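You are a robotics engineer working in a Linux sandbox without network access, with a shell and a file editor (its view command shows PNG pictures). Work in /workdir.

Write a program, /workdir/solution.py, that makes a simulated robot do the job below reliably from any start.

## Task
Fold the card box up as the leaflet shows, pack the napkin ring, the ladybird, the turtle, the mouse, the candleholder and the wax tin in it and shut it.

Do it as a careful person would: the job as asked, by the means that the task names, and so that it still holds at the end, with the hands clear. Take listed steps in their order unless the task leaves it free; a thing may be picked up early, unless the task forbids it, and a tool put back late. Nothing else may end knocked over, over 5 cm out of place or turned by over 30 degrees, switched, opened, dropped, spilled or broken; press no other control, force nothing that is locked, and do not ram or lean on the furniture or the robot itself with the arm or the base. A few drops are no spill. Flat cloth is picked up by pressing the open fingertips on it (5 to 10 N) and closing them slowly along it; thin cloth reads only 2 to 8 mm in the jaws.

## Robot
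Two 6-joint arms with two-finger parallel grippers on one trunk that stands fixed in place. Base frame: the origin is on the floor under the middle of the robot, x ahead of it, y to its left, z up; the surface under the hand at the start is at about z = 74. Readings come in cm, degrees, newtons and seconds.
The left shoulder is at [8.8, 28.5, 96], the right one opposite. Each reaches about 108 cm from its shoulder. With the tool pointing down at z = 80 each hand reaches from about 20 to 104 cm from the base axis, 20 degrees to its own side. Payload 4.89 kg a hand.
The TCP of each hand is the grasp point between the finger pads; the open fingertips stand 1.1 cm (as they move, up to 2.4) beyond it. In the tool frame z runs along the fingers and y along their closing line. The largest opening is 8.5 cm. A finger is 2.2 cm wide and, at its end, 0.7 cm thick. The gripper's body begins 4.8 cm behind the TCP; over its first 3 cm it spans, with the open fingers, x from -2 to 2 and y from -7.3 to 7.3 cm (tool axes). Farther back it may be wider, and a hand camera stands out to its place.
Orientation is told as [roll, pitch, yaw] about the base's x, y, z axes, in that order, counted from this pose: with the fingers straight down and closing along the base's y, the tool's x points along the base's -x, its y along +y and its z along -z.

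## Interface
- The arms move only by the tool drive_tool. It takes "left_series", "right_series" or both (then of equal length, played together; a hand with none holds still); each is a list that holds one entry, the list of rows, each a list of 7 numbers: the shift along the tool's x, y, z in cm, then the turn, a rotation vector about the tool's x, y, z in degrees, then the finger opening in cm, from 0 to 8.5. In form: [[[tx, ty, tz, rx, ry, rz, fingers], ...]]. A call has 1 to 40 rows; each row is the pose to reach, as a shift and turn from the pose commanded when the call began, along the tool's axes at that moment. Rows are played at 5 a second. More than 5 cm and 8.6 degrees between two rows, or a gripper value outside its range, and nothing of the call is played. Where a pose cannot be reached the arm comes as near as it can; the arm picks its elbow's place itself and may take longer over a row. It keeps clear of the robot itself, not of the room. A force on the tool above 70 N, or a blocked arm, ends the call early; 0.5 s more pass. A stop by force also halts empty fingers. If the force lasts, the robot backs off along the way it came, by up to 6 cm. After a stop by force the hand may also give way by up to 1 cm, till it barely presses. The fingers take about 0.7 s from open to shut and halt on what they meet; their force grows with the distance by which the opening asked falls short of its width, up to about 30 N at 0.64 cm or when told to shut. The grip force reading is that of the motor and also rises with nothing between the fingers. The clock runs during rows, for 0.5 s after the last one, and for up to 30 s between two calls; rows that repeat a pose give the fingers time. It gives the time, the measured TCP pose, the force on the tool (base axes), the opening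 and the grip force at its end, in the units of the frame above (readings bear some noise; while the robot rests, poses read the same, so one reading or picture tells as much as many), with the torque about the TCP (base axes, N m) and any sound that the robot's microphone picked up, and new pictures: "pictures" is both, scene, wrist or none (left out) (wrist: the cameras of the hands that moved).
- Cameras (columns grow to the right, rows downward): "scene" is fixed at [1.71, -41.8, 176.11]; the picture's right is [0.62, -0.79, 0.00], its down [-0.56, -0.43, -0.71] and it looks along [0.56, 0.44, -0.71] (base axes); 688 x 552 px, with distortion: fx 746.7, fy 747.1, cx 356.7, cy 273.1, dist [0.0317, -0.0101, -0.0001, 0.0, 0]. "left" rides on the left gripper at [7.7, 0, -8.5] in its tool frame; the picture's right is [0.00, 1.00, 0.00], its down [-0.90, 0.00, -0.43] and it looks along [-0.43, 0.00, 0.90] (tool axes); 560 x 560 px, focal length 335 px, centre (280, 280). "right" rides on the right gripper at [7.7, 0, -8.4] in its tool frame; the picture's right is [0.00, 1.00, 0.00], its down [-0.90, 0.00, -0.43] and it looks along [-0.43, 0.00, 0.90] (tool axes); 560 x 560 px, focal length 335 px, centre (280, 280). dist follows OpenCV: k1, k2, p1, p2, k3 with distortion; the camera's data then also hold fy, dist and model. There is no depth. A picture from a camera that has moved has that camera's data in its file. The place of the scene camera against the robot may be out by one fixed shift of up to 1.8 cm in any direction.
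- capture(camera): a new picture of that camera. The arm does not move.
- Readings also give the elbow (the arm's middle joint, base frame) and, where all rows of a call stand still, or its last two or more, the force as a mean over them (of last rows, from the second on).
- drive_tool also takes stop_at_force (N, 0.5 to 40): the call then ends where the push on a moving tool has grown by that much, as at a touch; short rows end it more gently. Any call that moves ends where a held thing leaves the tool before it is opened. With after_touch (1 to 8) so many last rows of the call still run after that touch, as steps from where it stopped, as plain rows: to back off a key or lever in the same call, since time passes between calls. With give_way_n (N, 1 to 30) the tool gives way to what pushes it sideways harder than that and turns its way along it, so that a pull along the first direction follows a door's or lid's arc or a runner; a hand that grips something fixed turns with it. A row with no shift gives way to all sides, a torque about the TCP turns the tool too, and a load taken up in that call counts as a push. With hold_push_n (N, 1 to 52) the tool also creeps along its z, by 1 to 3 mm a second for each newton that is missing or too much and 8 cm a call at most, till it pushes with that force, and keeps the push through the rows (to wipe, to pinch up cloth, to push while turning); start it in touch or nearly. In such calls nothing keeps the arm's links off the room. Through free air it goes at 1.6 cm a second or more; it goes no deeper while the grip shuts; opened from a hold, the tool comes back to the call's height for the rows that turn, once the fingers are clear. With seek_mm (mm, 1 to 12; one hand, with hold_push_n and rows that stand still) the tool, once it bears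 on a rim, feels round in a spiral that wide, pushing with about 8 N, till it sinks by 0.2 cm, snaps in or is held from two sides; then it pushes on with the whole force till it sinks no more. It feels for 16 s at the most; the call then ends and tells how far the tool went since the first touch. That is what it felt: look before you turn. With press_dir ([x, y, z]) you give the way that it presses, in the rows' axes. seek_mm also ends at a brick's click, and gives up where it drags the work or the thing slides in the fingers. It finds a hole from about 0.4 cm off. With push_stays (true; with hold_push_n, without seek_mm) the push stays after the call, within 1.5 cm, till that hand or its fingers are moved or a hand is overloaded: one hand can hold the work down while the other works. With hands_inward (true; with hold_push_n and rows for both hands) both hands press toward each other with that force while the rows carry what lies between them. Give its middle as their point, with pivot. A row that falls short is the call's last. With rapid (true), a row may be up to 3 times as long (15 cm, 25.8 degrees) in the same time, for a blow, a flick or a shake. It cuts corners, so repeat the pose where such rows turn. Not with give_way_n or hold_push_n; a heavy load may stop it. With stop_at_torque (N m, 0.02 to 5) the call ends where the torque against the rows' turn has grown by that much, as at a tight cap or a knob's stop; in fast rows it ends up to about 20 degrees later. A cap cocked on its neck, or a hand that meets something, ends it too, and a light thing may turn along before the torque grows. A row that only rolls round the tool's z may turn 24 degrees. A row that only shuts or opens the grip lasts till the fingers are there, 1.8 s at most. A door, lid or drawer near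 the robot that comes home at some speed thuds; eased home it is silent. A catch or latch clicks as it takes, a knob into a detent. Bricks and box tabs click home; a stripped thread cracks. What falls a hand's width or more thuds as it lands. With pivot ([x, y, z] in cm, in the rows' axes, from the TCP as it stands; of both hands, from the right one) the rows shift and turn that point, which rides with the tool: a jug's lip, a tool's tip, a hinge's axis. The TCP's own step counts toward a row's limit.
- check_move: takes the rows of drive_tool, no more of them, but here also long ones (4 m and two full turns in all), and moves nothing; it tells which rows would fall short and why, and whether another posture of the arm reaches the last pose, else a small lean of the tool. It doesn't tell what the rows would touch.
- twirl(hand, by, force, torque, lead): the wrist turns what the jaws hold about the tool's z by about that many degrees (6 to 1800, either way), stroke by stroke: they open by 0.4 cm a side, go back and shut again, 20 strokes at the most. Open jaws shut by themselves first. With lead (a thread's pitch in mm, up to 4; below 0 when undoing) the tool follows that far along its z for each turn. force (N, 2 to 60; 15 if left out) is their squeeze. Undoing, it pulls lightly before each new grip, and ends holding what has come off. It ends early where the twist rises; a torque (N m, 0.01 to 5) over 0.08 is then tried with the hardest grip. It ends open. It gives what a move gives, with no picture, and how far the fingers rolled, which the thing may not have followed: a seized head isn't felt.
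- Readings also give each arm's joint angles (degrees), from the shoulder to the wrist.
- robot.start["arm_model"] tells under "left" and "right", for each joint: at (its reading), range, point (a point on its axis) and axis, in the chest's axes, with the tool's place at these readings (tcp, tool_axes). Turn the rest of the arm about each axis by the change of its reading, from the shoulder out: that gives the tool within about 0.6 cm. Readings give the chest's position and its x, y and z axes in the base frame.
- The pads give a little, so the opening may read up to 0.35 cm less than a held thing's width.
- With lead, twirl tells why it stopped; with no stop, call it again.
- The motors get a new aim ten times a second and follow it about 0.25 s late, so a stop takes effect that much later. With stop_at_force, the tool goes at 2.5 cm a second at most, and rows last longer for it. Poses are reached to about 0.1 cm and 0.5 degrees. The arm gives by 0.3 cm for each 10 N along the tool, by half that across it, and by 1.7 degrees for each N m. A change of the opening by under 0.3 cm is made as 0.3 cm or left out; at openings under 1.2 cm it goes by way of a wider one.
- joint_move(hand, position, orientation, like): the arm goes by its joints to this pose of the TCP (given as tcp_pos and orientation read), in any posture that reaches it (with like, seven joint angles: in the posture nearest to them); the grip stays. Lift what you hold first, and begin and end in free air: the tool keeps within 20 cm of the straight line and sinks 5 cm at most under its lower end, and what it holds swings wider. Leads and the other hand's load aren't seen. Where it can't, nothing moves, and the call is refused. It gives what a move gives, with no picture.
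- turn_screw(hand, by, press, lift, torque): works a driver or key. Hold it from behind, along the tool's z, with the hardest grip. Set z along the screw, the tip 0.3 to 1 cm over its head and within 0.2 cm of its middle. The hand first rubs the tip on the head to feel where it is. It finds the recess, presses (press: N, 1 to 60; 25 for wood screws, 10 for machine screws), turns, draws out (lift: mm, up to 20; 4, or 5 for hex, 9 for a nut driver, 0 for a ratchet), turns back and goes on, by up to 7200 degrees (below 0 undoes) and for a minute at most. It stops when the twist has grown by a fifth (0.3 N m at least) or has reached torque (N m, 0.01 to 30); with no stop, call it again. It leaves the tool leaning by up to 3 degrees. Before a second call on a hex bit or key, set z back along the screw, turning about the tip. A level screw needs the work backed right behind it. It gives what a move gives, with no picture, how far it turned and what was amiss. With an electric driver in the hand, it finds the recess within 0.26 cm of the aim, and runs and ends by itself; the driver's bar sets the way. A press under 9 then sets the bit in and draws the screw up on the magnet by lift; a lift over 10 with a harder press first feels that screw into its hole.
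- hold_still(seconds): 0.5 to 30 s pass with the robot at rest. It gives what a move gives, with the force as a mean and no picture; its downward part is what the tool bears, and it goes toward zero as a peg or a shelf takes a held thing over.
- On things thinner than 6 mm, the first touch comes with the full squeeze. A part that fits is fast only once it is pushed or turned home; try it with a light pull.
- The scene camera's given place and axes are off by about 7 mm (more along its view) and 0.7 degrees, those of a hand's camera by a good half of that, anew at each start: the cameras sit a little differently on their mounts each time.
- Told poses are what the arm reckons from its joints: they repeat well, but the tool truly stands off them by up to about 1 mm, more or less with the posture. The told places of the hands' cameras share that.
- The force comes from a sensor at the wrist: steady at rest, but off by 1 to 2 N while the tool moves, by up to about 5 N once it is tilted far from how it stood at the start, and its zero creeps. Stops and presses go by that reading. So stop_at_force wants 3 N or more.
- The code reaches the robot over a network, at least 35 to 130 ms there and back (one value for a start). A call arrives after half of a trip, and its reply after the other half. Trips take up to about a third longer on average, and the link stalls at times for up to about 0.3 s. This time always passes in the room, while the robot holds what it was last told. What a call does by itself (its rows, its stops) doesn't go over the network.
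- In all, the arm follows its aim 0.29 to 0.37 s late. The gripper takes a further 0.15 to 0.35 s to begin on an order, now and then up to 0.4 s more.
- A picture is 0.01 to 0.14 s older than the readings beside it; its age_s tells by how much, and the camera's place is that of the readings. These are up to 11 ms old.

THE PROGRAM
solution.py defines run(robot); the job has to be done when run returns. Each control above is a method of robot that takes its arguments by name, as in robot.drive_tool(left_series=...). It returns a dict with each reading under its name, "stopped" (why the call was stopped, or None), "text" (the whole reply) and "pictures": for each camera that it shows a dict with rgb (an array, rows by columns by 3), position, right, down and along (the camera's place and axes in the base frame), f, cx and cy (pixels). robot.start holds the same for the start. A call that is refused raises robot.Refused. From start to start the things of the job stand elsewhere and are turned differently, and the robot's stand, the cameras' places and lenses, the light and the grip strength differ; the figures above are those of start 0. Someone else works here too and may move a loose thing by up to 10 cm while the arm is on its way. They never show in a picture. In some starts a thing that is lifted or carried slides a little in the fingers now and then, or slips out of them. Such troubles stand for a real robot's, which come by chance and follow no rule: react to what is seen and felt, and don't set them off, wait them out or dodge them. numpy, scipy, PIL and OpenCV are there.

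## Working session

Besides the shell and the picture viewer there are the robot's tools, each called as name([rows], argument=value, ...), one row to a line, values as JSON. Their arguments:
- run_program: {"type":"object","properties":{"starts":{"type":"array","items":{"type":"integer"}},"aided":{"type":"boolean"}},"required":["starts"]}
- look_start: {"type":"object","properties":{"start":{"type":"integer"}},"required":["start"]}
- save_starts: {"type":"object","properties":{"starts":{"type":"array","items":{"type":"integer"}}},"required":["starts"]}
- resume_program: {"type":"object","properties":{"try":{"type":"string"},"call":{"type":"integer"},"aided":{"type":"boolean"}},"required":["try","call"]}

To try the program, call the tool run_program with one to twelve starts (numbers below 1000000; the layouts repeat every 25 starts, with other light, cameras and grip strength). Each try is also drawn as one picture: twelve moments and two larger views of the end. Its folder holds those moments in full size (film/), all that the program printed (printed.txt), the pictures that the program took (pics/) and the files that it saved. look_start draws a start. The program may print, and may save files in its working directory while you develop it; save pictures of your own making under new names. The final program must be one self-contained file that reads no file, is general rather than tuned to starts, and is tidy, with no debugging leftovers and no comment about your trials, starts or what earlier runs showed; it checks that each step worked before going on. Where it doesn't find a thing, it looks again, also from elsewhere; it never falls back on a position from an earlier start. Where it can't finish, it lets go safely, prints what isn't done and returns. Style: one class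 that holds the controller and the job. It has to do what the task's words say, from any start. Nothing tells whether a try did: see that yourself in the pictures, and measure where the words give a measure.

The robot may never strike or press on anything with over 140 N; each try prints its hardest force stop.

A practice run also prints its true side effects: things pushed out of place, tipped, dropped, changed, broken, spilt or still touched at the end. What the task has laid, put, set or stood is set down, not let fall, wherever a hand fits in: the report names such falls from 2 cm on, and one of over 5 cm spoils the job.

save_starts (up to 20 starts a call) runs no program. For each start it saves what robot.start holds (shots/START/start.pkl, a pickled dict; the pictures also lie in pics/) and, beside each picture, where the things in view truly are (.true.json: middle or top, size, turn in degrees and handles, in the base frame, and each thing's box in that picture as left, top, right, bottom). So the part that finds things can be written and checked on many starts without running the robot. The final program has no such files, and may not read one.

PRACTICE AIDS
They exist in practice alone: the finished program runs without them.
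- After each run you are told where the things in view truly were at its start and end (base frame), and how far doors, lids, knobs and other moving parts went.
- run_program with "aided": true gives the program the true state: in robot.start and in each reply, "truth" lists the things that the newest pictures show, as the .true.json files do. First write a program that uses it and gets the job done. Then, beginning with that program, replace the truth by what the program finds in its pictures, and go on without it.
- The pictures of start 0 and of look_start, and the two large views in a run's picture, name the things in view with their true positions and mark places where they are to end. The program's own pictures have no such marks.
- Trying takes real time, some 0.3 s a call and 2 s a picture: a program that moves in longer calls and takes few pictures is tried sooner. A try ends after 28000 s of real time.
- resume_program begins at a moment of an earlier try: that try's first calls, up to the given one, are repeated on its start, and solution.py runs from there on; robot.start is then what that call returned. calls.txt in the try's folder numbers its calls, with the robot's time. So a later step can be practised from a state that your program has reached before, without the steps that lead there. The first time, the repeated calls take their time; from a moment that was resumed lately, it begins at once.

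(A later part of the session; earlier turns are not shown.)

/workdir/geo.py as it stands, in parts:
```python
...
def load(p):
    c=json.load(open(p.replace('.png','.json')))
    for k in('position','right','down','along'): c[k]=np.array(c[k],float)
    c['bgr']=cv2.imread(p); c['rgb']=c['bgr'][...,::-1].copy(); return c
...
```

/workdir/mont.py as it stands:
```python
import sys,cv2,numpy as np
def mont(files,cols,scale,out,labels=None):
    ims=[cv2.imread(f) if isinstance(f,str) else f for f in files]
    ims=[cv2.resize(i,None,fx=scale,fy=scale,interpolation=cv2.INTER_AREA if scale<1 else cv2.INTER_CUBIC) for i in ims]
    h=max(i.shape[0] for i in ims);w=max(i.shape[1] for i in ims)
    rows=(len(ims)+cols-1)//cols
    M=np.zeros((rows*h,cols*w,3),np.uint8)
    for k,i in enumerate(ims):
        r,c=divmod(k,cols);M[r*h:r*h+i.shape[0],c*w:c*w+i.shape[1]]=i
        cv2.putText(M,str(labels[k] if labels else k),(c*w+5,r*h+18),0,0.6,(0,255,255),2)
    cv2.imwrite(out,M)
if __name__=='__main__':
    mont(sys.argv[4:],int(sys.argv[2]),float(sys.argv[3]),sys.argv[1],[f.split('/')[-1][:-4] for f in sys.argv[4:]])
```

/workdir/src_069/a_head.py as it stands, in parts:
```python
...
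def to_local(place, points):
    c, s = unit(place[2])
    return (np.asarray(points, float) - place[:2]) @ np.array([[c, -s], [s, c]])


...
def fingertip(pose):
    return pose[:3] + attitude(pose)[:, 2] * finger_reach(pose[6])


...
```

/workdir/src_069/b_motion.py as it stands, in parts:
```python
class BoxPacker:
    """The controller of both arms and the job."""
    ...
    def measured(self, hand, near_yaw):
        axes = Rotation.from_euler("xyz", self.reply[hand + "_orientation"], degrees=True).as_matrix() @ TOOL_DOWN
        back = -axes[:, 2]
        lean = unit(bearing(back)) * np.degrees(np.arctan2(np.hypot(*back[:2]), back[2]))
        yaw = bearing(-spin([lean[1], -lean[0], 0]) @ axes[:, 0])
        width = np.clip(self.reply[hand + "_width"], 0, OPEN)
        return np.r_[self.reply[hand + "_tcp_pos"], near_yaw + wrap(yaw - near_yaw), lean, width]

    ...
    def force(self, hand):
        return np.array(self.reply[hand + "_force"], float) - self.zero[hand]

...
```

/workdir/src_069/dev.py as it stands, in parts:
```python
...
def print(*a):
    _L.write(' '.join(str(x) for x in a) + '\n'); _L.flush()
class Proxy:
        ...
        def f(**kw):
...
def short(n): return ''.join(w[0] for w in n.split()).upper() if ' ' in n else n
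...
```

run_program(starts=[86017,31012], aided=true)

```text
start 86017: the program ran to its end; ended at 1046 s after 484 calls; force stops 0; side effects: none; picture: runs/070_start86017/film.png
truly, at the start (base frame, cm): card box middle [78.7, 22.1, 74.1], turned 28.0 degrees; napkin ring middle [99.8, -23.6, 75.0], turned 30.0 degrees; card box inside top [78.7, 22.3, 74.3], turned 28.0 degrees; ladybird middle [82.9, -13.4, 74.9], turned 2.0 degrees; turtle middle [89.9, -1.2, 74.9], turned -100.0 degrees; mouse middle [70.2, -10.1, 75.0], turned 176.0 degrees; candleholder middle [96.9, -5.8, 75.0], turned 157.0 degrees; wax tin middle [81.0, -6.9, 74.9], turned -130.0 degrees; card box left lid wing middle [59.2, 36.7, 74.1], turned to 0.0 degrees (shut 90.0, open 0.0); card box left back ear middle [63.4, 26.6, 74.1], turned to 0.0 degrees (shut 90.0, open 0.0); card box lid middle [68.7, 41.3, 74.1], turned to -0.0 degrees (shut 90.0, open 0.0); card box back wall middle [73.6, 32.0, 74.1], turned to -0.0 degrees (shut 90.0, open 0.0); card box left side middle [68.5, 16.8, 74.1], turned to 0.0 degrees (shut 90.0, open 0.0); card box lid flap middle [64.1, 50.3, 74.1], turned to 0.0 degrees (shut 90.0, open 0.0); card box right lid wing middle [77.9, 46.5, 74.1], turned to 0.0 degrees (shut 90.0, open 0.0); card box right back ear middle [83.9, 37.3, 74.1], turned to 0.0 degrees (shut 90.0, open 0.0)
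truly, at the end (base frame, cm): tray middle [79.0, -29.5, 75.2], turned -90.0 degrees; card box wall top middle [74.0, 1.2, 79.0], turned to 82.1 degrees (shut 90.0, open 0.0)
truly, parts that move: card box left lid wing turns from 90 (shut) to 0 (open) degrees: 0 at the start, 0 to 160.4 on the way, 92.4 at the end; card box left back ear turns from 90 (shut) to 0 (open) degrees: 0 at the start, -72.3 to 158.6 on the way, 89.4 at the end; card box lid turns from 90 (shut) to 0 (open) degrees: -0 at the start, -0.2 to 92.6 on the way, 92.6 at the end; card box back wall turns from 90 (shut) to 0 (open) degrees: -0 at the start, -0.2 to 90.5 on the way, 87.3 at the end; card box left side turns from 90 (shut) to 0 (open) degrees: 0 at the start, 0 to 158.9 on the way, 90.1 at the end; card box lid flap turns from 90 (shut) to 0 (open) degrees: 0 at the start, 0 to 104.4 on the way, 87 at the end; card box right lid wing turns from 90 (shut) to 0 (open) degrees: 0 at the start, 0 to 156.6 on the way, 90.2 at the end; card box right back ear turns from 90 (shut) to 0 (open) degrees: 0 at the start, -62.3 to 153.5 on the way, 89.4 at the end

start 31012: the program ran to its end; ended at 1028 s after 447 calls; force stops 0; side effects: none; picture: runs/070_start31012/film.png
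truly, at the start (base frame, cm): card box middle [80.4, 9.1, 74.1], turned -1.0 degrees; napkin ring middle [84.5, -16.5, 75.0], turned 4.0 degrees; card box inside top [80.4, 9.2, 74.3], turned -1.0 degrees; ladybird middle [82.9, -24.9, 74.9], turned -73.0 degrees; turtle middle [103.0, -0.8, 74.9], turned -39.0 degrees; mouse middle [92.3, -23.2, 75.0], turned 148.0 degrees; candleholder middle [74.4, -24.2, 75.0], turned 23.0 degrees; wax tin middle [110.3, -23.8, 74.9], turned -23.0 degrees; card box left back ear middle [69.0, 20.2, 74.1], turned to 0.0 degrees (shut 90.0, open 0.0); card box left side middle [68.8, 9.2, 74.1], turned to -0.0 degrees (shut 90.0, open 0.0); card box back wall middle [80.5, 20.1, 74.1], turned to -0.0 degrees (shut 90.0, open 0.0); card box left lid wing middle [70.1, 31.2, 74.1], turned to 0.0 degrees (shut 90.0, open 0.0); card box lid middle [80.7, 30.7, 74.1], turned to 0.0 degrees (shut 90.0, open 0.0); card box left front ear middle [68.7, -2.0, 74.1], turned to -0.0 degrees (shut 90.0, open 0.0); card box front wall middle [80.2, -2.0, 74.1], turned to -0.0 degrees (shut 90.0, open 0.0); card box right back ear middle [92.1, 19.9, 74.1], turned to 0.0 degrees (shut 90.0, open 0.0)
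truly, at the end (base frame, cm): card box middle [78.4, 4.6, 74.1], turned 0.0 degrees; tray middle [84.0, -39.5, 75.2], turned -90.0 degrees; card box wall top middle [78.4, -3.8, 79.0], turned to 83.2 degrees (shut 90.0, open 0.0); card box front wall middle [78.4, -4.1, 76.6], turned to 89.4 degrees (shut 90.0, open 0.0); card box inner wall middle [78.4, -3.4, 76.7], turned to 95.9 degrees (shut 90.0, open 0.0); card box lid flap middle [78.4, -3.0, 77.0], turned to 87.0 degrees (shut 90.0, open 0.0)
truly, parts that move: card box left back ear turns from 90 (shut) to 0 (open) degrees: 0 at the start, -71.8 to 161.5 on the way, 89.4 at the end; card box left side turns from 90 (shut) to 0 (open) degrees: -0 at the start, -0.5 to 158.8 on the way, 89.8 at the end; card box back wall turns from 90 (shut) to 0 (open) degrees: -0 at the start, -0.2 to 90.6 on the way, 87.3 at the end; card box left lid wing turns from 90 (shut) to 0 (open) degrees: 0 at the start, 0 to 159.3 on the way, 92 at the end; card box lid turns from 90 (shut) to 0 (open) degrees: 0 at the start, -0.2 to 92.6 on the way, 92.6 at the end; card box left front ear turns from 90 (shut) to 0 (open) degrees: -0 at the start, -71.8 to 155.3 on the way, 89.6 at the end; card box front wall turns from 90 (shut) to 0 (open) degrees: -0 at the start, -0.1 to 90.5 on the way, 89.4 at the end; card box right back ear turns from 90 (shut) to 0 (open) degrees: 0 at the start, -58.3 to 152.8 on the way, 89.4 at the end
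```

```bash
cd /workdir && cut -c1-200 runs/070_start86017/log.txt | grep -v "find\|release\|picked" | tail -48; ls runs/070_start86017/*.pkl; grep -n capture runs/069_start86017/calls.txt | sed -n 66,73p; sed -n 470,500p runs/069_start86017/calls.txt | tr '\n' ';'
```

```text
   #139 t283 fit [74.86 17.15  1.65] NBE=90 FBE=90  err [ 0.06 -0.05 -0.35] | LBE=90 LS=87 RS=85
#139 t283 fold the front ears in
   #146 t299 fit [74.8  17.31  1.62] NFE=-37 FFE=-30  err [ 0.1   0.1  -0.38] | RBE=87
   #155 t329 fit [74.81 17.31  1.63] NFE=84 FFE=84  err [ 0.01  0.01 -0.37] | LFE=88 RFE=88
#155 t329 roll the front wall over
   STOP 157 stopped in row 4 (left hand): the held thing left the tool; the commanded pose is now the measured one
   #163 t345 fit [74.77 17.32  1.63]   err [ 0.07  0.02 -0.37] | 
   #176 t368 fit [74.78 17.62  1.52]   err [ 0.08  0.02 -0.48] | 
   STOP 188 stopped in row 2 (right hand): the held thing left the tool; the commanded pose is now the measured one
   TEXT 200 heard: click, click
   #205 t420 fit [74.87 17.44  1.52]   err [ 0.07 -0.06  0.52] | FW=90 IW=98 LS=90 RS=90 WT=82
#205 t420 stand the near wing up
   STOP 206 stopped in row 4 (left hand): the held thing left the tool; the commanded pose is now the measured one
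   #214 t431 fit [74.77 17.39  1.48]   err [ 0.07 -0.11  0.48] | LFE=90
   #214 t431 survey [74.77 17.39  1.48] edge 63.5 c(97,-6) l(83,-14) n(100,-24) t(90,-1) w(90,-9) m(70,-10)
   #214 t431 tow (drag) [74.77 17.39  1.48] [74.1 10.   0. ] 8
   #229 t460 fit [74.07  9.83 -0.07]   err [ 0.07 -0.07 -0.07] | 
   #229 t460 survey [74.07  9.83 -0.07] edge 63.5 c(97,-6) l(83,-14) n(100,-24) t(90,-1) w(90,-9) m(70,-10)
   #235 t478 fit [74.07  9.89 -0.08]   err [ 0.07 -0.01 -0.08] | 
   #252 t518 fit [74.04  9.89 -0.38] NW=94  err [ 0.04 -0.11 -0.38] | LLW=93
#252 t518 stand the far wing up
   #258 t529 fit [74.01  9.87 -0.36]   err [ 0.01 -0.13 -0.36] | 
   #275 t568 fit [74.03  9.84  0.06] FW=92  err [ 0.03 -0.16  0.06] | RLW=91
#275 t568 stand the lid's flap up
   #281 t579 fit [74.02  9.85 -0.01]   err [ 0.02 -0.05 -0.01] | 
   #298 t619 fit [74.01  9.75  0.  ] flap=59  err [ 0.01 -0.15  0.  ] | LF=59
#298 t619 raise the back wall
   #304 t630 fit [74.01  9.75  0.09] back=-0  err [ 0.11 -0.15  0.09] | RFE=90
   #315 t657 fit [74.01  9.74  0.1 ] back=24  err [ 0.11 -0.06  0.1 ] | 
#315 t657 pack the napkin ring
   #342 t719 fit [74.    9.84  0.07]   err [0.1  0.04 0.07] | 
#342 t719 pack the ladybird
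   #358 t761 fit [73.99  9.82  0.04]   err [0.09 0.02 0.04] | 
#358 t761 pack the turtle
   #384 t823 fit [73.98  9.83  0.05]   err [0.08 0.03 0.05] | 
#384 t823 pack the mouse
   #399 t860 fit [73.97  9.81  0.05]   err [0.07 0.01 0.05] | 
#399 t860 pack the candleholder
   #425 t917 fit [73.99  9.77  0.09]   err [ 0.09 -0.03  0.09] | 
#425 t917 pack the wax tin
   #440 t953 fit [74.02  9.79  0.08]   err [ 0.12 -0.01  0.08] | 
#440 t953 check the contents
   #443 t957 fit [73.97  9.83 -0.02]   err [ 0.07  0.03 -0.02] | 
#443 t957 shut the lid
   #449 t970 fit [74.06  9.73  0.15]   err [ 0.16 -0.07  0.15] | 
   #475 t1030 fit [74.1   9.47  0.09]   err [ 0.2  -0.13  0.09] | LLW=92 lid=93 LF=87
The box is packed and shut.
#484 t1046 real 680 err [ 0.2  -0.13  0.09] | LBE=89
runs/070_start86017/state0.pkl
runs/070_start86017/state101.pkl
runs/070_start86017/state124.pkl
runs/070_start86017/state139.pkl
runs/070_start86017/state155.pkl
runs/070_start86017/state205.pkl
runs/070_start86017/state252.pkl
runs/070_start86017/state27.pkl
runs/070_start86017/state275.pkl
runs/070_start86017/state298.pkl
runs/070_start86017/state315.pkl
runs/070_start86017/state342.pkl
runs/070_start86017/state358.pkl
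runs/070_start86017/state384.pkl
runs/070_start86017/state399.pkl
runs/070_start86017/state425.pkl
runs/070_start86017/state440.pkl
runs/070_start86017/state443.pkl
runs/070_start86017/survey214.pkl
runs/070_start86017/survey229.pkl
runs/070_start86017/survey35.pkl
runs/070_start86017/survey58.pkl
runs/070_start86017/survey79.pkl
442:442 936.5 s capture
453:453 964.8 s capture
457:457 971.1 s capture
468:468 998.7 s capture
471:471 1002.2 s capture
477:477 1015.5 s capture
500:500 1069.2 s capture
504:504 1078.7 s capture
470 1002.1 s drive_tool;471 1002.2 s capture;472 1005.3 s drive_tool;473 1008.2 s drive_tool;474 1009.9 s drive_tool;475 1014.5 s drive_tool;476 1015.4 s drive_tool;477 1015.5 s capture;478 1021.8 s drive_tool;479 1023.3 s drive_tool;480 1032.7 s drive_tool;481 1034.2 s drive_tool;482 1035.8 s drive_tool;483 1038.0 s drive_tool;484 1039.5 s drive_tool;485 1043.1 s drive_tool;486 1044.8 s drive_tool;487 1045.9 s drive_tool;488 1047.1 s drive_tool;489 1048.4 s drive_tool;490 1049.7 s drive_tool;491 1051.3 s drive_tool;492 1053.2 s drive_tool;493 1054.3 s drive_tool;494 1057.1 s drive_tool;495 1059.0 s drive_tool;496 1059.9 s drive_tool;497 1064.2 s drive_tool;498 1068.2 s drive_tool;499 1069.1 s drive_tool;500 1069.2 s capture;
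```

```bash
cd /workdir && cat > xstate.py <<'E'
import pickle,sys
what,st=pickle.load(open(sys.argv[1],'rb')); st.pop('aim')
if len(sys.argv)>3: st['stage']=None
pickle.dump((what,st),open(sys.argv[2],'wb')); print(what,st['box'],{k:round(v) for k,v in st['fold'].items()})
E
python3 xstate.py runs/070_start86017/state443.pkl runs/069_start86017/state471.pkl && TRIES=1 ./mk dev 4 "" 069_start86017 471
```

```text
shut the lid [ 7.39730143e+01  9.82719652e+00 -1.87061170e-02] {'floor': 0, 'front': 89, 'rim': 79, 'inner': 97, 'back': 22, 'lid': 0, 'flap': 60, 'near side': 91, 'near front ear': 83, 'near back ear': 90, 'near wing': 93, 'far side': 91, 'far front ear': 83, 'far back ear': 89, 'far wing': 90}
1491 solution.py
```

resume_program(try="069_start86017", call=471, aided=true)

```text
start 86017: the program ran to its end; ended at 1094 s after 42 calls; force stops 0; side effects: none; picture: runs/071_start86017/film.png
truly, at the start (base frame, cm): card box middle [78.7, 22.1, 74.1], turned 28.0 degrees; napkin ring middle [99.8, -23.6, 75.0], turned 30.0 degrees; card box inside top [78.7, 22.3, 74.3], turned 28.0 degrees; ladybird middle [82.9, -13.4, 74.9], turned 2.0 degrees; turtle middle [89.9, -1.2, 74.9], turned -100.0 degrees; mouse middle [70.2, -10.1, 75.0], turned 176.0 degrees; candleholder middle [96.9, -5.8, 75.0], turned 157.0 degrees; wax tin middle [81.0, -6.9, 74.9], turned -130.0 degrees; card box left lid wing middle [59.2, 36.7, 74.1], turned to 0.0 degrees (shut 90.0, open 0.0); card box left back ear middle [63.4, 26.6, 74.1], turned to 0.0 degrees (shut 90.0, open 0.0); card box lid middle [68.7, 41.3, 74.1], turned to -0.0 degrees (shut 90.0, open 0.0); card box back wall middle [73.6, 32.0, 74.1], turned to -0.0 degrees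 (shut 90.0, open 0.0); card box left side middle [68.5, 16.8, 74.1], turned to 0.0 degrees (shut 90.0, open 0.0); card box lid flap middle [64.1, 50.3, 74.1], turned to 0.0 degrees (shut 90.0, open 0.0); card box right lid wing middle [77.9, 46.5, 74.1], turned to 0.0 degrees (shut 90.0, open 0.0); card box right back ear middle [83.9, 37.3, 74.1], turned to 0.0 degrees (shut 90.0, open 0.0)
truly, at the end (base frame, cm): card box middle [74.1, 5.9, 74.1], turned 0.0 degrees; napkin ring middle [79.9, 3.3, 75.3], turned 30.0 degrees; card box inside top [74.1, 6.0, 74.3], turned 0.0 degrees; ladybird middle [67.9, 7.4, 75.2], turned 153.0 degrees; turtle middle [75.0, 9.6, 75.2], turned -89.0 degrees; mouse middle [73.9, 2.7, 75.3], turned -92.0 degrees; candleholder middle [80.0, 7.5, 75.3], turned 140.0 degrees; wax tin middle [68.7, 3.4, 75.2], turned -146.0 degrees; tray middle [79.0, -29.5, 75.2], turned -90.0 degrees; card box lid flap middle [74.0, 18.4, 93.9], turned to 59.4 degrees (shut 90.0, open 0.0); card box left lid wing middle [65.4, 17.5, 85.1], turned to 92.7 degrees (shut 90.0, open 0.0); card box wall top middle [74.2, -2.5, 79.0], turned to 81.6 degrees (shut 90.0, open 0.0); card box lid middle [74.0, 19.3, 84.6], turned to 56.4 degrees (shut 90.0, open 0.0); card box front wall middle [74.2, -2.8, 76.6], turned to 89.5 degrees (shut 90.0, open 0.0); card box inner wall middle [74.2, -2.1, 76.7], turned to 97.5 degrees (shut 90.0, open 0.0)
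truly, parts that move: card box left lid wing turns from 90 (shut) to 0 (open) degrees: 0 at the start, 0 to 159.8 on the way, 92.7 at the end; card box left back ear turns from 90 (shut) to 0 (open) degrees: 0 at the start, -74.3 to 164.6 on the way, 95.6 at the end; card box lid turns from 90 (shut) to 0 (open) degrees: -0 at the start, -0.2 to 100 on the way, 56.4 at the end; card box back wall turns from 90 (shut) to 0 (open) degrees: -0 at the start, -0.2 to 58.5 on the way, 29.2 at the end; card box left side turns from 90 (shut) to 0 (open) degrees: 0 at the start, -0.1 to 159.6 on the way, 90 at the end; card box lid flap turns from 90 (shut) to 0 (open) degrees: 0 at the start, 0 to 103.9 on the way, 59.4 at the end; card box right lid wing turns from 90 (shut) to 0 (open) degrees: 0 at the start, 0 to 155.6 on the way, 90.2 at the end; card box right back ear turns from 90 (shut) to 0 (open) degrees: 0 at the start, -62 to 149.1 on the way, 89.8 at the end
```

```bash
cd /workdir && ./L 260 && python3 mont.py v/m.png 4 0.55 runs/071_start86017/film/*.png
```

```text
/workdir/runs/071_start86017
#471 t1002 shut the lid
      #472 t1005  r[ 0.01 -7.88 11.42] F[ 0.2  0.5 -0.8] g0.00  FW=90 IW=98 LBE=94 LFE=90 LS=90 RFE=90 RS=89 WT=81
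      #473 t1008  r[ 0.02 -7.94  6.01] F[-0.2 -0.4 -0.4] g0.00  
      #474 t1010  r[-0.01 -7.92  5.3 ] F[ 0.4  0.4 12.5] g0.00  
      #475 t1014  l[-0.02 15.97 27.04] F[ 0.1  0.5 -0.8] g8.47  
      #476 t1015  l[-0.02 15.98 27.04] F[ 0.2  0.6 -0.7] g8.47  
   #477 t1015 fit [74.08  9.8  -0.34]   err [ 0.08 -0.1  -0.34] | 
      #478 t1021  l[-0.02 35.05  7.99] F[2.4 0.6 1.1] g0.00  LF=54
      #479 t1023  l[-0.03 26.49  1.49] F[1.6 0.2 1.6] g0.00  LLW=93 lid=17
      #480 t1032  l[0.09 7.83 7.76] F[ 2.6 14.7  9.3] g8.45  BW=48 FW=91 IW=98 LFE=91 lid=72 RFE=91 RLW=92 WT=81
      #481 t1034  l[0.11 6.74 7.07] F[1.3 7.4 8.8] g8.59  BW=58 RLW=105
   STOP 482 stopped in row 4 (left hand): the held thing left the tool; the commanded pose is now the measured one
      #482 t1036 stopped in row 4 (left hand): the held thing left the tool; the commanded pose is now the measured one r[ -0.01 -15.99   9.01] F[ 0.4  0.3 -0.5] g0.00  BW=54 FW=90 LBE=132 LLW=104 RBE=129
      #483 t1037  l[0.02 6.35 6.52] F[2.5 3.  3.4] g7.39 r[ -0.01 -15.99   9.02] F[ 0.3  0.4 -0.5] g0.00  LBE=131 RBE=127
      #484 t1039  l[0.05 5.85 6.13] F[2.  4.5 7.5] g7.63  BW=57 LBE=143 LLW=107 lid=74 RBE=138 RLW=109
      #485 t1041  r[ -0.02 -10.37   8.96] F[0.9 0.6 0.1] g0.00  
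      #486 t1044  r[ 0.01 -7.28  6.92] F[0.3 0.4 0.1] g0.00  LFE=90 lid=75
      #487 t1046  l[0.07 5.78 5.91] F[1.8 3.9 6.8] g7.63 r[-0.05 -7.51  6.11] F[0.1 0.7 0.1] g0.00  BW=58 lid=76 RFE=90
      #488 t1047  l[0.06 5.66 5.79] F[0.4 3.  7.7] g7.63 r[-0.01 -7.67  5.66] F[0.5 0.5 0.4] g0.00  lid=78
      #489 t1048  l[0.04 5.6  5.67] F[0.6 2.9 7.6] g7.63 r[ 0.   -7.9   5.61] F[ 0.2  0.4 -0.2] g0.00  BW=58 lid=80
      #490 t1050  l[0.05 5.61 5.34] F[0.1 5.1 6.2] g7.56 r[-0.03 -8.09  5.62] F[ 0.1 -1.8 -0.3] g0.00  BW=56 lid=86 LF=50
      #491 t1051  r[  0.01 -11.01   7.01] F[ 0.1  0.6 -0.6] g0.00  lid=87 RBE=140
      #492 t1053  l[0.   5.41 4.95] F[1.8 1.1 3.2] g7.56  lid=94 RBE=147
      #493 t1054  r[-0.01 -7.34  6.93] F[ 1.2 -3.9 -1.8] g0.00  BW=50 lid=96 LF=83 RBE=149
      #494 t1057  r[-0.   -7.24  5.  ] F[ 0.8 -1.   1. ] g0.00  lid=100 LF=85
      #495 t1059  l[-0.04 14.03 19.99] F[-0.7  0.3 -1.1] g7.08  LF=59
      #496 t1060  r[-0.01 -7.23  5.95] F[ 0.6  0.3 -0.4] g0.00  
      #497 t1064  r[-13.84 -45.92  23.98] F[-0.3 -0.6 -0.4] g8.52  BW=29 LBE=96 LLW=93 lid=56 RBE=90 RLW=90
      #498 t1068  l[ 0.03  4.01 24.01] F[-0.1  0.4 -1.3] g8.52  
      #499 t1069  l[ 0.03  4.02 24.02] F[-0.2  0.5 -1.2] g8.52  
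      #501 t1074  l[-14.42  46.09  23.98] F[ 0.2  0.2 -0.4] g8.52  
      #502 t1078  r[-7.01 -2.99 18.  ] F[-0.2 -1.4 -1.1] g8.52  
      #503 t1079  r[-7.01 -3.   18.02] F[ 0.1 -1.2 -0.9] g8.52  
   #504 t1079 FIT FAILED [74.08  9.8  -0.34] err [-0.02  3.9  -0.34] | 
Trying to shut the lid: the box does not look as expected.
      #506 t1082  r[-7.01 -2.99 18.02] F[ 0.  -1.4 -0.9] g8.52  
      #507 t1083  r[-7.02 -2.99 18.02] F[ 0.1 -1.2 -1.1] g8.52  
      #508 t1084  r[-7.01 -2.99 18.02] F[-0.1 -1.3 -0.7] g8.52  
      #509 t1086  l[-14.42  46.09  23.99] F[ 0.1  0.4 -0.4] g8.52  
      #510 t1087  l[-14.42  46.09  23.99] F[ 0.1  0.4 -0.6] g8.52  
      #511 t1088  l[-14.42  46.09  23.99] F[-0.   0.3 -0.8] g8.52  
      #512 t1090  l[-14.33  46.2   23.99] F[-0.   0.1 -0.9] g8.52  
      #513 t1094  r[-13.81 -45.89  24.  ] F[-0.4 -0.5 -0.9] g8.52  
Not done: shut the lid.
#513 t1094 real 56 err [-0.02  3.9  -0.34] | 
```

View /workdir/v/m.png

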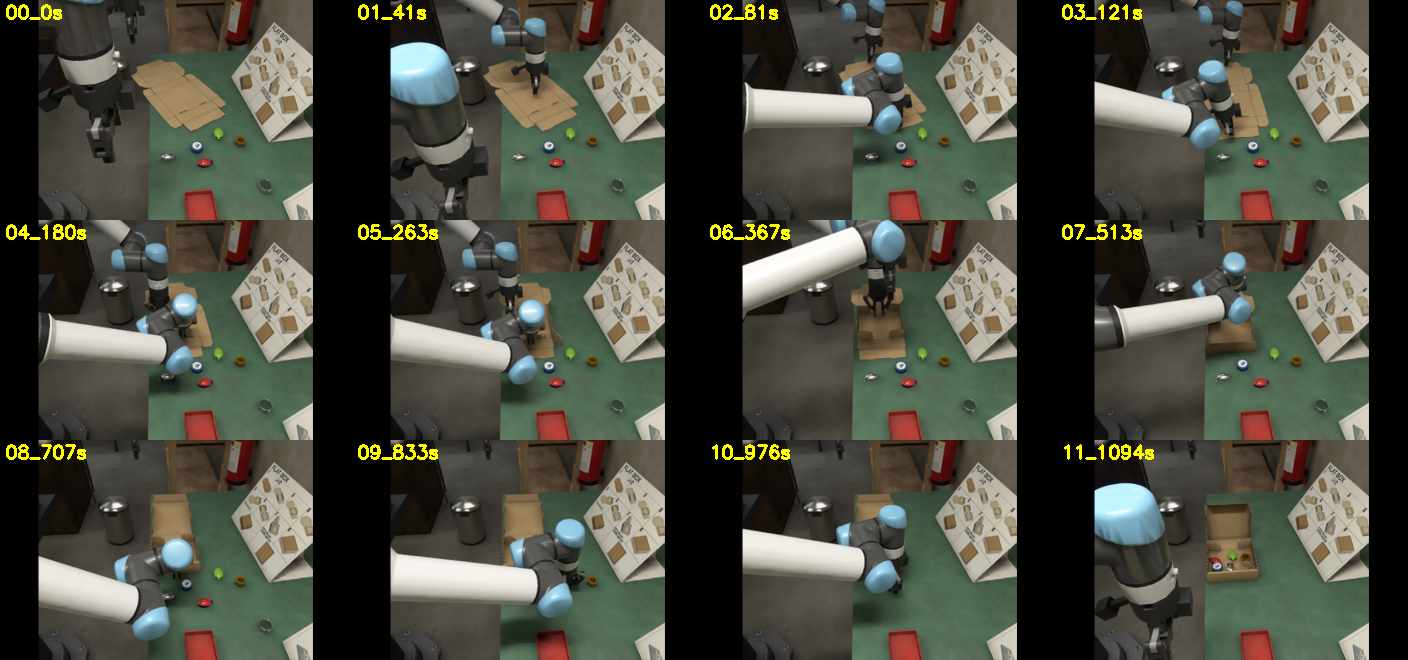

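```bash
cd /workdir && cat > exp_fine.py <<'E'

_drive = BoxPacker.drive
def _fine(s, hands, rows, **o):
    if len(rows) > 30 and not o and hands == ['left'] and rows[0, 0, 4:6].any():
        for i in range(0, len(rows), 3):
            r = _drive(s, hands, rows[i:i + 3], **o)
            t = s.robot.capture(camera='scene')
            T = {short(x['name'][9:]): round(x['now']) for x in s.robot.truth if 'now' in x}
            b = s.robot.T['card box']['centre']
            print('   row', i + 3, np.r_[to_local(s.box, fingertip(s.measured('left', 0))[:2]), fingertip(s.measured('left', 0))[2] - s.table], 'F', s.force('left'), 'R', s.force('right'), b[1], {k: T.get(k) for k in ('BW', 'lid', 'LBE', 'RBE', 'LLW', 'RLW', 'LS', 'RS')})
            if r: return r
        return None
    return _drive(s, hands, rows, **o)
BoxPacker.drive = _fine
E
TRIES=1 EXP=exp_fine.py ./mk dev 1 "" 069_start86017 471
```

```text
1505 solution.py
```

resume_program(try="069_start86017", call=471, aided=true)

```text
start 86017: the program ran to its end; ended at 1104 s after 69 calls; force stops 0; side effects: none; picture: runs/072_start86017/film.png
truly, at the start (base frame, cm): card box middle [78.7, 22.1, 74.1], turned 28.0 degrees; napkin ring middle [99.8, -23.6, 75.0], turned 30.0 degrees; card box inside top [78.7, 22.3, 74.3], turned 28.0 degrees; ladybird middle [82.9, -13.4, 74.9], turned 2.0 degrees; turtle middle [89.9, -1.2, 74.9], turned -100.0 degrees; mouse middle [70.2, -10.1, 75.0], turned 176.0 degrees; candleholder middle [96.9, -5.8, 75.0], turned 157.0 degrees; wax tin middle [81.0, -6.9, 74.9], turned -130.0 degrees; card box left lid wing middle [59.2, 36.7, 74.1], turned to 0.0 degrees (shut 90.0, open 0.0); card box left back ear middle [63.4, 26.6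, 74.1], turned to 0.0 degrees (shut 90.0, open 0.0); card box lid middle [68.7, 41.3, 74.1], turned to -0.0 degrees (shut 90.0, open 0.0); card box back wall middle [73.6, 32.0, 74.1], turned to -0.0 degrees (shut 90.0, open 0.0); card box left side middle [68.5, 16.8, 74.1], turned to 0.0 degrees (shut 90.0, open 0.0); card box lid flap middle [64.1, 50.3, 74.1], turned to 0.0 degrees (shut 90.0, open 0.0); card box right lid wing middle [77.9, 46.5, 74.1], turned to 0.0 degrees (shut 90.0, open 0.0); card box right back ear middle [83.9, 37.3, 74.1], turned to 0.0 degrees (shut 90.0, open 0.0)
truly, at the end (base frame, cm): card box middle [74.2, -0.8, 74.1], turned 1.0 degrees; napkin ring middle [80.0, -3.2, 75.3], turned 31.0 degrees; card box inside top [74.2, -0.7, 74.3], turned 1.0 degrees; ladybird middle [68.8, 2.0, 75.2], turned 112.0 degrees; turtle middle [75.0, 3.0, 75.2], turned -88.0 degrees; mouse middle [74.0, -3.9, 75.3], turned -91.0 degrees; candleholder middle [79.6, 2.4, 75.3], turned 153.0 degrees; wax tin middle [68.7, -2.9, 75.2], turned -142.0 degrees; tray middle [79.0, -29.5, 75.2], turned -90.0 degrees; card box left front ear middle [68.1, -9.3, 76.6], turned to 89.6 degrees (shut 90.0, open 0.0); card box wall top middle [74.3, -9.2, 79.0], turned to 86.3 degrees (shut 90.0, open 0.0); card box front wall middle [74.4, -9.5, 76.6], turned to 89.4 degrees (shut 90.0, open 0.0); card box inner wall middle [74.3, -8.8, 76.6], turned to 92.8 degrees (shut 90.0, open 0.0); card box lid flap middle [73.7, 19.5, 92.0], turned to 53.7 degrees (shut 90.0, open 0.0); card box right front ear middle [80.6, -9.0, 76.6], turned to 89.6 degrees (shut 90.0, open 0.0); card box left side middle [65.0, -1.1, 76.6], turned to 90.0 degrees (shut 90.0,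 open 0.0)
truly, parts that move: card box left lid wing turns from 90 (shut) to 0 (open) degrees: 0 at the start, 0 to 92.7 on the way, 92.7 at the end; card box left back ear turns from 90 (shut) to 0 (open) degrees: 0 at the start, 0 to 94.1 on the way, 93.6 at the end; card box lid turns from 90 (shut) to 0 (open) degrees: -0 at the start, -0 to 74.7 on the way, 37.5 at the end; card box back wall turns from 90 (shut) to 0 (open) degrees: -0 at the start, -0 to 55 on the way, 22.9 at the end; card box left side turns from 90 (shut) to 0 (open) degrees: 0 at the start, 0 to 90 on the way, 90 at the end; card box lid flap turns from 90 (shut) to 0 (open) degrees: 0 at the start, 0 to 53.7 on the way, 53.7 at the end; card box right lid wing turns from 90 (shut) to 0 (open) degrees: 0 at the start, 0 to 90.1 on the way, 90.1 at the end; card box right back ear turns from 90 (shut) to 0 (open) degrees: 0 at the start, 0 to 129 on the way, 81.4 at the end
```

```bash
cd /workdir && ./L 260 && TRIES=1 EXP=exp_fine.py ./mk dev 1 "" 070_start86017 443
```

```text
/workdir/runs/072_start86017
#471 t1002 shut the lid
   #477 t1015 fit [74.07  9.75 -0.34]   err [ 0.07 -0.15 -0.34] | FW=90 IW=98 LBE=94 LFE=90 LS=90 RFE=90 RS=89 WT=81
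   row 3 [ 0.01 26.43  5.56] F [1.8 1.2 0.6] R [-0.1  0.4 13.6] 9.9 {'BW': None, 'lid': 17, 'LBE': None, 'RBE': None, 'LLW': None, 'RLW': 90, 'LS': None, 'RS': None}
   row 6 [-0.02 25.39  8.17] F [1.7 1.1 0.7] R [ 0.   0.4 13.4] 9.9 {'BW': None, 'lid': 20, 'LBE': None, 'RBE': None, 'LLW': 93, 'RLW': None, 'LS': None, 'RS': None}
   row 9 [ 0.03 24.02 10.58] F [1.8 0.8 0.5] R [ 0.   0.3 13.3] 9.9 {'BW': None, 'lid': 24, 'LBE': None, 'RBE': None, 'LLW': None, 'RLW': 90, 'LS': None, 'RS': None}
   row 12 [ 0.02 22.16 12.76] F [1.9 0.9 0.2] R [-0.3  0.4 13.5] 9.9 {'BW': None, 'lid': 29, 'LBE': None, 'RBE': None, 'LLW': None, 'RLW': 90, 'LS': None, 'RS': None}
   row 15 [-0.   19.95 14.53] F [2.2 1.2 0.4] R [ 0.   0.4 13.5] 9.9 {'BW': None, 'lid': 36, 'LBE': None, 'RBE': None, 'LLW': None, 'RLW': 90, 'LS': None, 'RS': None}
   row 18 [-0.04 17.53 14.03] F [1.7 1.8 1.4] R [ 0.   0.3 13.6] 9.9 {'BW': None, 'lid': 41, 'LBE': None, 'RBE': None, 'LLW': 93, 'RLW': None, 'LS': None, 'RS': None}
   row 21 [ 0.02 15.56 12.74] F [2.6 2.  1.5] R [-0.5 -0.1 14. ] 9.9 {'BW': None, 'lid': 48, 'LBE': None, 'RBE': None, 'LLW': None, 'RLW': 90, 'LS': None, 'RS': None}
   row 24 [ 0.   13.73 10.97] F [2.  2.4 2. ] R [-0.3  0.1 13.5] 9.9 {'BW': None, 'lid': 57, 'LBE': None, 'RBE': None, 'LLW': 93, 'RLW': 90, 'LS': None, 'RS': None}
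   row 27 [ 0.01 11.81  9.48] F [2.1 2.  2.6] R [-0.1  0.  13.8] 9.9 {'BW': 41, 'lid': 70, 'LBE': None, 'RBE': None, 'LLW': None, 'RLW': 90, 'LS': None, 'RS': None}
   row 30 [ 0.09 10.61  8.89] F [ 0.2  8.4 11.2] R [ 0.4 -0.5 13.1] 9.9 {'BW': 42, 'lid': 75, 'LBE': None, 'RBE': None, 'LLW': None, 'RLW': 90, 'LS': None, 'RS': None}
   row 33 [0.03 9.43 8.52] F [2.4 4.1 7. ] R [ 0.  -0.3 13.4] 9.9 {'BW': 43, 'lid': 74, 'LBE': None, 'RBE': None, 'LLW': None, 'RLW': 90, 'LS': None, 'RS': None}
   row 36 [0.12 8.81 8.37] F [ 1.2 10.5  9.8] R [ 1.  -1.  12.1] 9.7 {'BW': 43, 'lid': 74, 'LBE': None, 'RBE': None, 'LLW': None, 'RLW': 90, 'LS': None, 'RS': None}
   row 39 [0.14 8.   7.84] F [ 4.  14.   9.7] R [-0.3 -6.5 11.7] 9.1 {'BW': 51, 'lid': 69, 'LBE': None, 'RBE': 119, 'LLW': None, 'RLW': None, 'LS': None, 'RS': None}
   row 42 [0.13 7.86 7.71] F [ 1.8 14.8  8.2] R [-0.4 -6.6 11.6] 9.1 {'BW': 52, 'lid': 69, 'LBE': None, 'RBE': 120, 'LLW': None, 'RLW': None, 'LS': None, 'RS': None}
   STOP 509 stopped in row 4 (left hand): the held thing left the tool; the commanded pose is now the measured one
   #531 t1089 FIT FAILED [74.07  9.75 -0.34] err [ 0.05 10.55 -1.34] | BW=23 LLW=93 lid=38 LF=54 RBE=81 RLW=90
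Trying to shut the lid: the box does not look as expected.
Not done: shut the lid.
#540 t1104 real 75 err [ 0.05 10.55 -1.34] | IW=93 WT=86
1505 solution.py
```

resume_program(try="070_start86017", call=443, aided=true)

```text
start 86017: the program ran to its end; ended at 1057 s after 68 calls; force stops 0; side effects: none; picture: runs/073_start86017/film.png
truly, at the start (base frame, cm): card box middle [78.7, 22.1, 74.1], turned 28.0 degrees; napkin ring middle [99.8, -23.6, 75.0], turned 30.0 degrees; card box inside top [78.7, 22.3, 74.3], turned 28.0 degrees; ladybird middle [82.9, -13.4, 74.9], turned 2.0 degrees; turtle middle [89.9, -1.2, 74.9], turned -100.0 degrees; mouse middle [70.2, -10.1, 75.0], turned 176.0 degrees; candleholder middle [96.9, -5.8, 75.0], turned 157.0 degrees; wax tin middle [81.0, -6.9, 74.9], turned -130.0 degrees; card box left lid wing middle [59.2, 36.7, 74.1], turned to 0.0 degrees (shut 90.0, open 0.0); card box left back ear middle [63.4, 26.6, 74.1], turned to 0.0 degrees (shut 90.0, open 0.0); card box lid middle [68.7, 41.3, 74.1], turned to -0.0 degrees (shut 90.0, open 0.0); card box back wall middle [73.6, 32.0, 74.1], turned to -0.0 degrees (shut 90.0, open 0.0); card box left side middle [68.5, 16.8, 74.1], turned to 0.0 degrees (shut 90.0, open 0.0); card box lid flap middle [64.1, 50.3, 74.1], turned to 0.0 degrees (shut 90.0, open 0.0); card box right lid wing middle [77.9, 46.5, 74.1], turned to 0.0 degrees (shut 90.0, open 0.0); card box right back ear middle [83.9, 37.3, 74.1], turned to 0.0 degrees (shut 90.0, open 0.0)
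truly, at the end (base frame, cm): tray middle [79.0, -29.5, 75.2], turned -90.0 degrees; card box wall top middle [74.0, 1.3, 79.0], turned to 82.1 degrees (shut 90.0, open 0.0)
truly, parts that move: card box left lid wing turns from 90 (shut) to 0 (open) degrees: 0 at the start, 0 to 160.4 on the way, 92.5 at the end; card box left back ear turns from 90 (shut) to 0 (open) degrees: 0 at the start, -72.3 to 158.6 on the way, 89.4 at the end; card box lid turns from 90 (shut) to 0 (open) degrees: -0 at the start, -0.2 to 92.5 on the way, 92.5 at the end; card box back wall turns from 90 (shut) to 0 (open) degrees: -0 at the start, -0.2 to 90.5 on the way, 87.3 at the end; card box left side turns from 90 (shut) to 0 (open) degrees: 0 at the start, 0 to 158.9 on the way, 90.1 at the end; card box lid flap turns from 90 (shut) to 0 (open) degrees: 0 at the start, 0 to 104.4 on the way, 87 at the end; card box right lid wing turns from 90 (shut) to 0 (open) degrees: 0 at the start, 0 to 156.6 on the way, 90.2 at the end; card box right back ear turns from 90 (shut) to 0 (open) degrees: 0 at the start, -62.3 to 153.5 on the way, 89.4 at the end
```

```bash
cd /workdir && ./L 260
```

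```text
/workdir/runs/073_start86017
#443 t957 shut the lid
   #449 t969 fit [74.03  9.73  0.12]   err [ 0.13 -0.07  0.12] | FW=90 IW=97 LBE=90 LFE=90 LS=90 RFE=90 RS=90 WT=82
   row 3 [-0.06 26.48  5.57] F [1.7 0.4 1.1] R [-0.1 -0.8 13. ] 9.8 {'BW': None, 'lid': 2, 'LBE': None, 'RBE': None, 'LLW': 93, 'RLW': 91, 'LS': None, 'RS': None}
   row 6 [-0.   25.39  8.18] F [1.5 0.9 1.1] R [-0.1 -0.9 12.7] 9.8 {'BW': None, 'lid': 4, 'LBE': None, 'RBE': None, 'LLW': 93, 'RLW': 91, 'LS': None, 'RS': None}
   row 9 [ 0.01 23.96 10.59] F [1.9 0.7 0.7] R [ 0.1 -0.3 12.4] 9.8 {'BW': None, 'lid': 5, 'LBE': None, 'RBE': None, 'LLW': 93, 'RLW': 91, 'LS': None, 'RS': None}
   row 12 [-0.01 22.16 12.76] F [1.9 1.  0.9] R [-0.3 -0.7 12.6] 9.8 {'BW': None, 'lid': 7, 'LBE': None, 'RBE': None, 'LLW': 93, 'RLW': 90, 'LS': None, 'RS': None}
   row 15 [-0.02 19.95 14.52] F [1.8 1.4 1.5] R [-0.1 -0.3 12.6] 9.8 {'BW': None, 'lid': 9, 'LBE': None, 'RBE': None, 'LLW': 93, 'RLW': 90, 'LS': None, 'RS': None}
   row 18 [-0.04 17.49 14.  ] F [1.6 1.6 0.8] R [-0.1 -0.7 12.6] 9.8 {'BW': None, 'lid': 11, 'LBE': None, 'RBE': None, 'LLW': 93, 'RLW': 90, 'LS': None, 'RS': None}
   row 21 [-0.04 15.5  12.71] F [1.8 2.  1.6] R [-0.1 -0.7 12.7] 9.8 {'BW': None, 'lid': 12, 'LBE': None, 'RBE': None, 'LLW': 93, 'RLW': 90, 'LS': None, 'RS': None}
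   row 24 [ 0.05 13.73 10.93] F [2.  1.8 1.9] R [-0.1 -0.7 12.6] 9.8 {'BW': 73, 'lid': 11, 'LBE': None, 'RBE': None, 'LLW': 93, 'RLW': 90, 'LS': None, 'RS': None}
   row 27 [-0.03 11.82  9.44] F [1.8 1.3 2.4] R [ 0.  -0.7 12.4] 9.8 {'BW': 83, 'lid': 11, 'LBE': None, 'RBE': None, 'LLW': 93, 'RLW': 90, 'LS': None, 'RS': None}
   row 30 [ 0.01 10.31  8.42] F [1.8 2.  2.3] R [-0.1 -0.9 12.7] 9.8 {'BW': 90, 'lid': 10, 'LBE': 90, 'RBE': 90, 'LLW': None, 'RLW': None, 'LS': None, 'RS': None}
   row 33 [-0.01  9.3   8.29] F [1.2 2.9 2.1] R [ 0.  -0.7 12.7] 9.8 {'BW': 90, 'lid': 18, 'LBE': 90, 'RBE': 90, 'LLW': None, 'RLW': None, 'LS': None, 'RS': None}
   row 36 [0.04 8.28 7.93] F [2.9 3.  2.2] R [-0.1 -1.  12.6] 9.8 {'BW': 90, 'lid': 27, 'LBE': 90, 'RBE': 90, 'LLW': None, 'RLW': None, 'LS': None, 'RS': None}
   row 39 [-0.01  7.32  7.37] F [3.  3.  2.2] R [-0.1 -0.8 12.6] 9.8 {'BW': 90, 'lid': 37, 'LBE': 90, 'RBE': 90, 'LLW': None, 'RLW': None, 'LS': None, 'RS': None}
   row 42 [-0.02  7.04  7.16] F [3.3 2.8 2.1] R [-0.3 -1.2 12.7] 9.8 {'BW': 90, 'lid': 40, 'LBE': 90, 'RBE': 90, 'LLW': None, 'RLW': None, 'LS': None, 'RS': None}
   #502 t1041 fit [74.08  9.53  0.12]   err [ 0.18 -0.07  0.12] | BW=87 LLW=92 lid=92 LF=87 RBE=89 RLW=90
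The box is packed and shut.
#511 t1057 real 92 err [ 0.18 -0.07  0.12] | 
```

```bash
cd /workdir && python3 - <<'E'
import os,re
caps=[int(l.split()[0]) for l in open('runs/069_start86017/calls.txt') if 'capture' in l]
pics=sorted(f for f in os.listdir('runs/069_start86017/pics') if f.endswith('png') and not f.startswith('000'))
print([(c,p[:-4]) for c,p in zip(caps,pics)][20:58])
E
cat > solution.py <<'E'
def run(robot):
    r = robot.capture(camera='left')
    print([(t['name'][9:], round(t['now'],1)) for t in r['truth'] if 'now' in t], [(t['centre'], t['yaw']) for t in r['truth'] if t['name']=='card box'])
E
```

```text
[(80, '099_right'), (86, '107_left'), (103, '128_left'), (109, '135_left'), (125, '153_left'), (131, '160_left'), (140, '171_left'), (150, '182_left'), (151, '183_right'), (153, '185_left'), (154, '186_right'), (160, '193_left'), (163, '196_left'), (170, '204_right'), (179, '215_right'), (187, '223_right'), (200, '237_right'), (234, '274_right'), (239, '279_left'), (240, '280_right'), (242, '282_left'), (243, '283_right'), (254, '295_left'), (255, '296_right'), (257, '298_left'), (258, '299_right'), (264, '306_left'), (281, '324_left'), (287, '331_left'), (304, '349_left'), (310, '355_left'), (326, '372_left'), (332, '379_left'), (343, '390_left'), (347, '395_right'), (358, '406_right'), (370, '419_right'), (374, '423_right')]
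```

resume_program(try="069_start86017", call=179, aided=true)

```text
start 86017: the program ran to its end; ended at 367 s after 1 calls; force stops 0; side effects: order box is still touched; picture: runs/074_start86017/film.png
truly, at the start (base frame, cm): card box middle [78.7, 22.1, 74.1], turned 28.0 degrees; napkin ring middle [99.8, -23.6, 75.0], turned 30.0 degrees; card box inside top [78.7, 22.3, 74.3], turned 28.0 degrees; ladybird middle [82.9, -13.4, 74.9], turned 2.0 degrees; turtle middle [89.9, -1.2, 74.9], turned -100.0 degrees; mouse middle [70.2, -10.1, 75.0], turned 176.0 degrees; candleholder middle [96.9, -5.8, 75.0], turned 157.0 degrees; wax tin middle [81.0, -6.9, 74.9], turned -130.0 degrees; card box left lid wing middle [59.2, 36.7, 74.1], turned to 0.0 degrees (shut 90.0, open 0.0); card box left back ear middle [63.4, 26.6, 74.1], turned to 0.0 degrees (shut 90.0, open 0.0); card box lid middle [68.7, 41.3, 74.1], turned to -0.0 degrees (shut 90.0, open 0.0); card box back wall middle [73.6, 32.0, 74.1], turned to -0.0 degrees (shut 90.0, open 0.0); card box left side middle [68.5, 16.8, 74.1], turned to 0.0 degrees (shut 90.0, open 0.0); card box lid flap middle [64.1, 50.3, 74.1], turned to 0.0 degrees (shut 90.0, open 0.0); card box right lid wing middle [77.9, 46.5, 74.1], turned to 0.0 degrees (shut 90.0, open 0.0); card box right back ear middle [83.9, 37.3, 74.1], turned to 0.0 degrees (shut 90.0, open 0.0)
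truly, at the end (base frame, cm): card box middle [75.2, 17.2, 74.1], turned -1.0 degrees; napkin ring middle [99.8, -23.6, 75.0], turned 30.0 degrees; card box inside top [75.2, 17.4, 74.3], turned -1.0 degrees; ladybird middle [82.9, -13.4, 74.9], turned 2.0 degrees; turtle middle [89.9, -1.2, 74.9], turned -100.0 degrees; mouse middle [70.2, -10.1, 75.0], turned 176.0 degrees; candleholder middle [96.9, -5.8, 75.0], turned 157.0 degrees; wax tin middle [81.0, -6.9, 74.9], turned -130.0 degrees; card box back wall middle [75.3, 28.3, 74.1], turned to 0.3 degrees (shut 90.0, open 0.0); card box left back ear middle [68.7, 25.4, 76.7], turned to 93.9 degrees (shut 90.0, open 0.0); card box right back ear middle [81.9, 25.8, 76.7], turned to 81.2 degrees (shut 90.0, open 0.0); card box left side middle [65.9, 17.3, 76.6], turned to 87.2 degrees (shut 90.0, open 0.0); card box right side middle [84.5, 17.1, 76.6], turned to 85.7 degrees (shut 90.0, open 0.0); card box left front ear middle [68.7, 8.9, 76.7], turned to 88.6 degrees (shut 90.0, open 0.0); card box right front ear middle [81.5, 8.7, 76.8], turned to 88.3 degrees (shut 90.0, open 0.0); card box lid middle [75.4, 38.8, 74.2], turned to -0.2 degrees (shut 90.0, open 0.0)
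truly, parts that move: card box left lid wing turns from 90 (shut) to 0 (open) degrees: 0 at the start, 0 to 0.1 on the way, 0.1 at the end; card box left back ear turns from 90 (shut) to 0 (open) degrees: 0 at the start, -74.3 to 164.6 on the way, 93.9 at the end; card box lid turns from 90 (shut) to 0 (open) degrees: -0 at the start, -0.2 to -0 on the way, -0.2 at the end; card box back wall turns from 90 (shut) to 0 (open) degrees: -0 at the start, -0 to 0.3 on the way, 0.3 at the end; card box left side turns from 90 (shut) to 0 (open) degrees: 0 at the start, -0.1 to 159.6 on the way, 87.2 at the end; card box lid flap turns from 90 (shut) to 0 (open) degrees: 0 at the start, 0 to 0 on the way, 0 at the end; card box right lid wing turns from 90 (shut) to 0 (open) degrees: 0 at the start, 0 to 0.1 on the way, 0.1 at the end; card box right back ear turns from 90 (shut) to 0 (open) degrees: 0 at the start, -62 to 143.4 on the way, 81.2 at the end
[('back wall', 0.3), ('left back ear', 93.9), ('right back ear', 81.2), ('left side', 87.2), ('right side', 85.7), ('left front ear', 88.6), ('right front ear', 88.3), ('lid', -0.2)] [([75.2, 17.2, 74.1], -1.0)]
```

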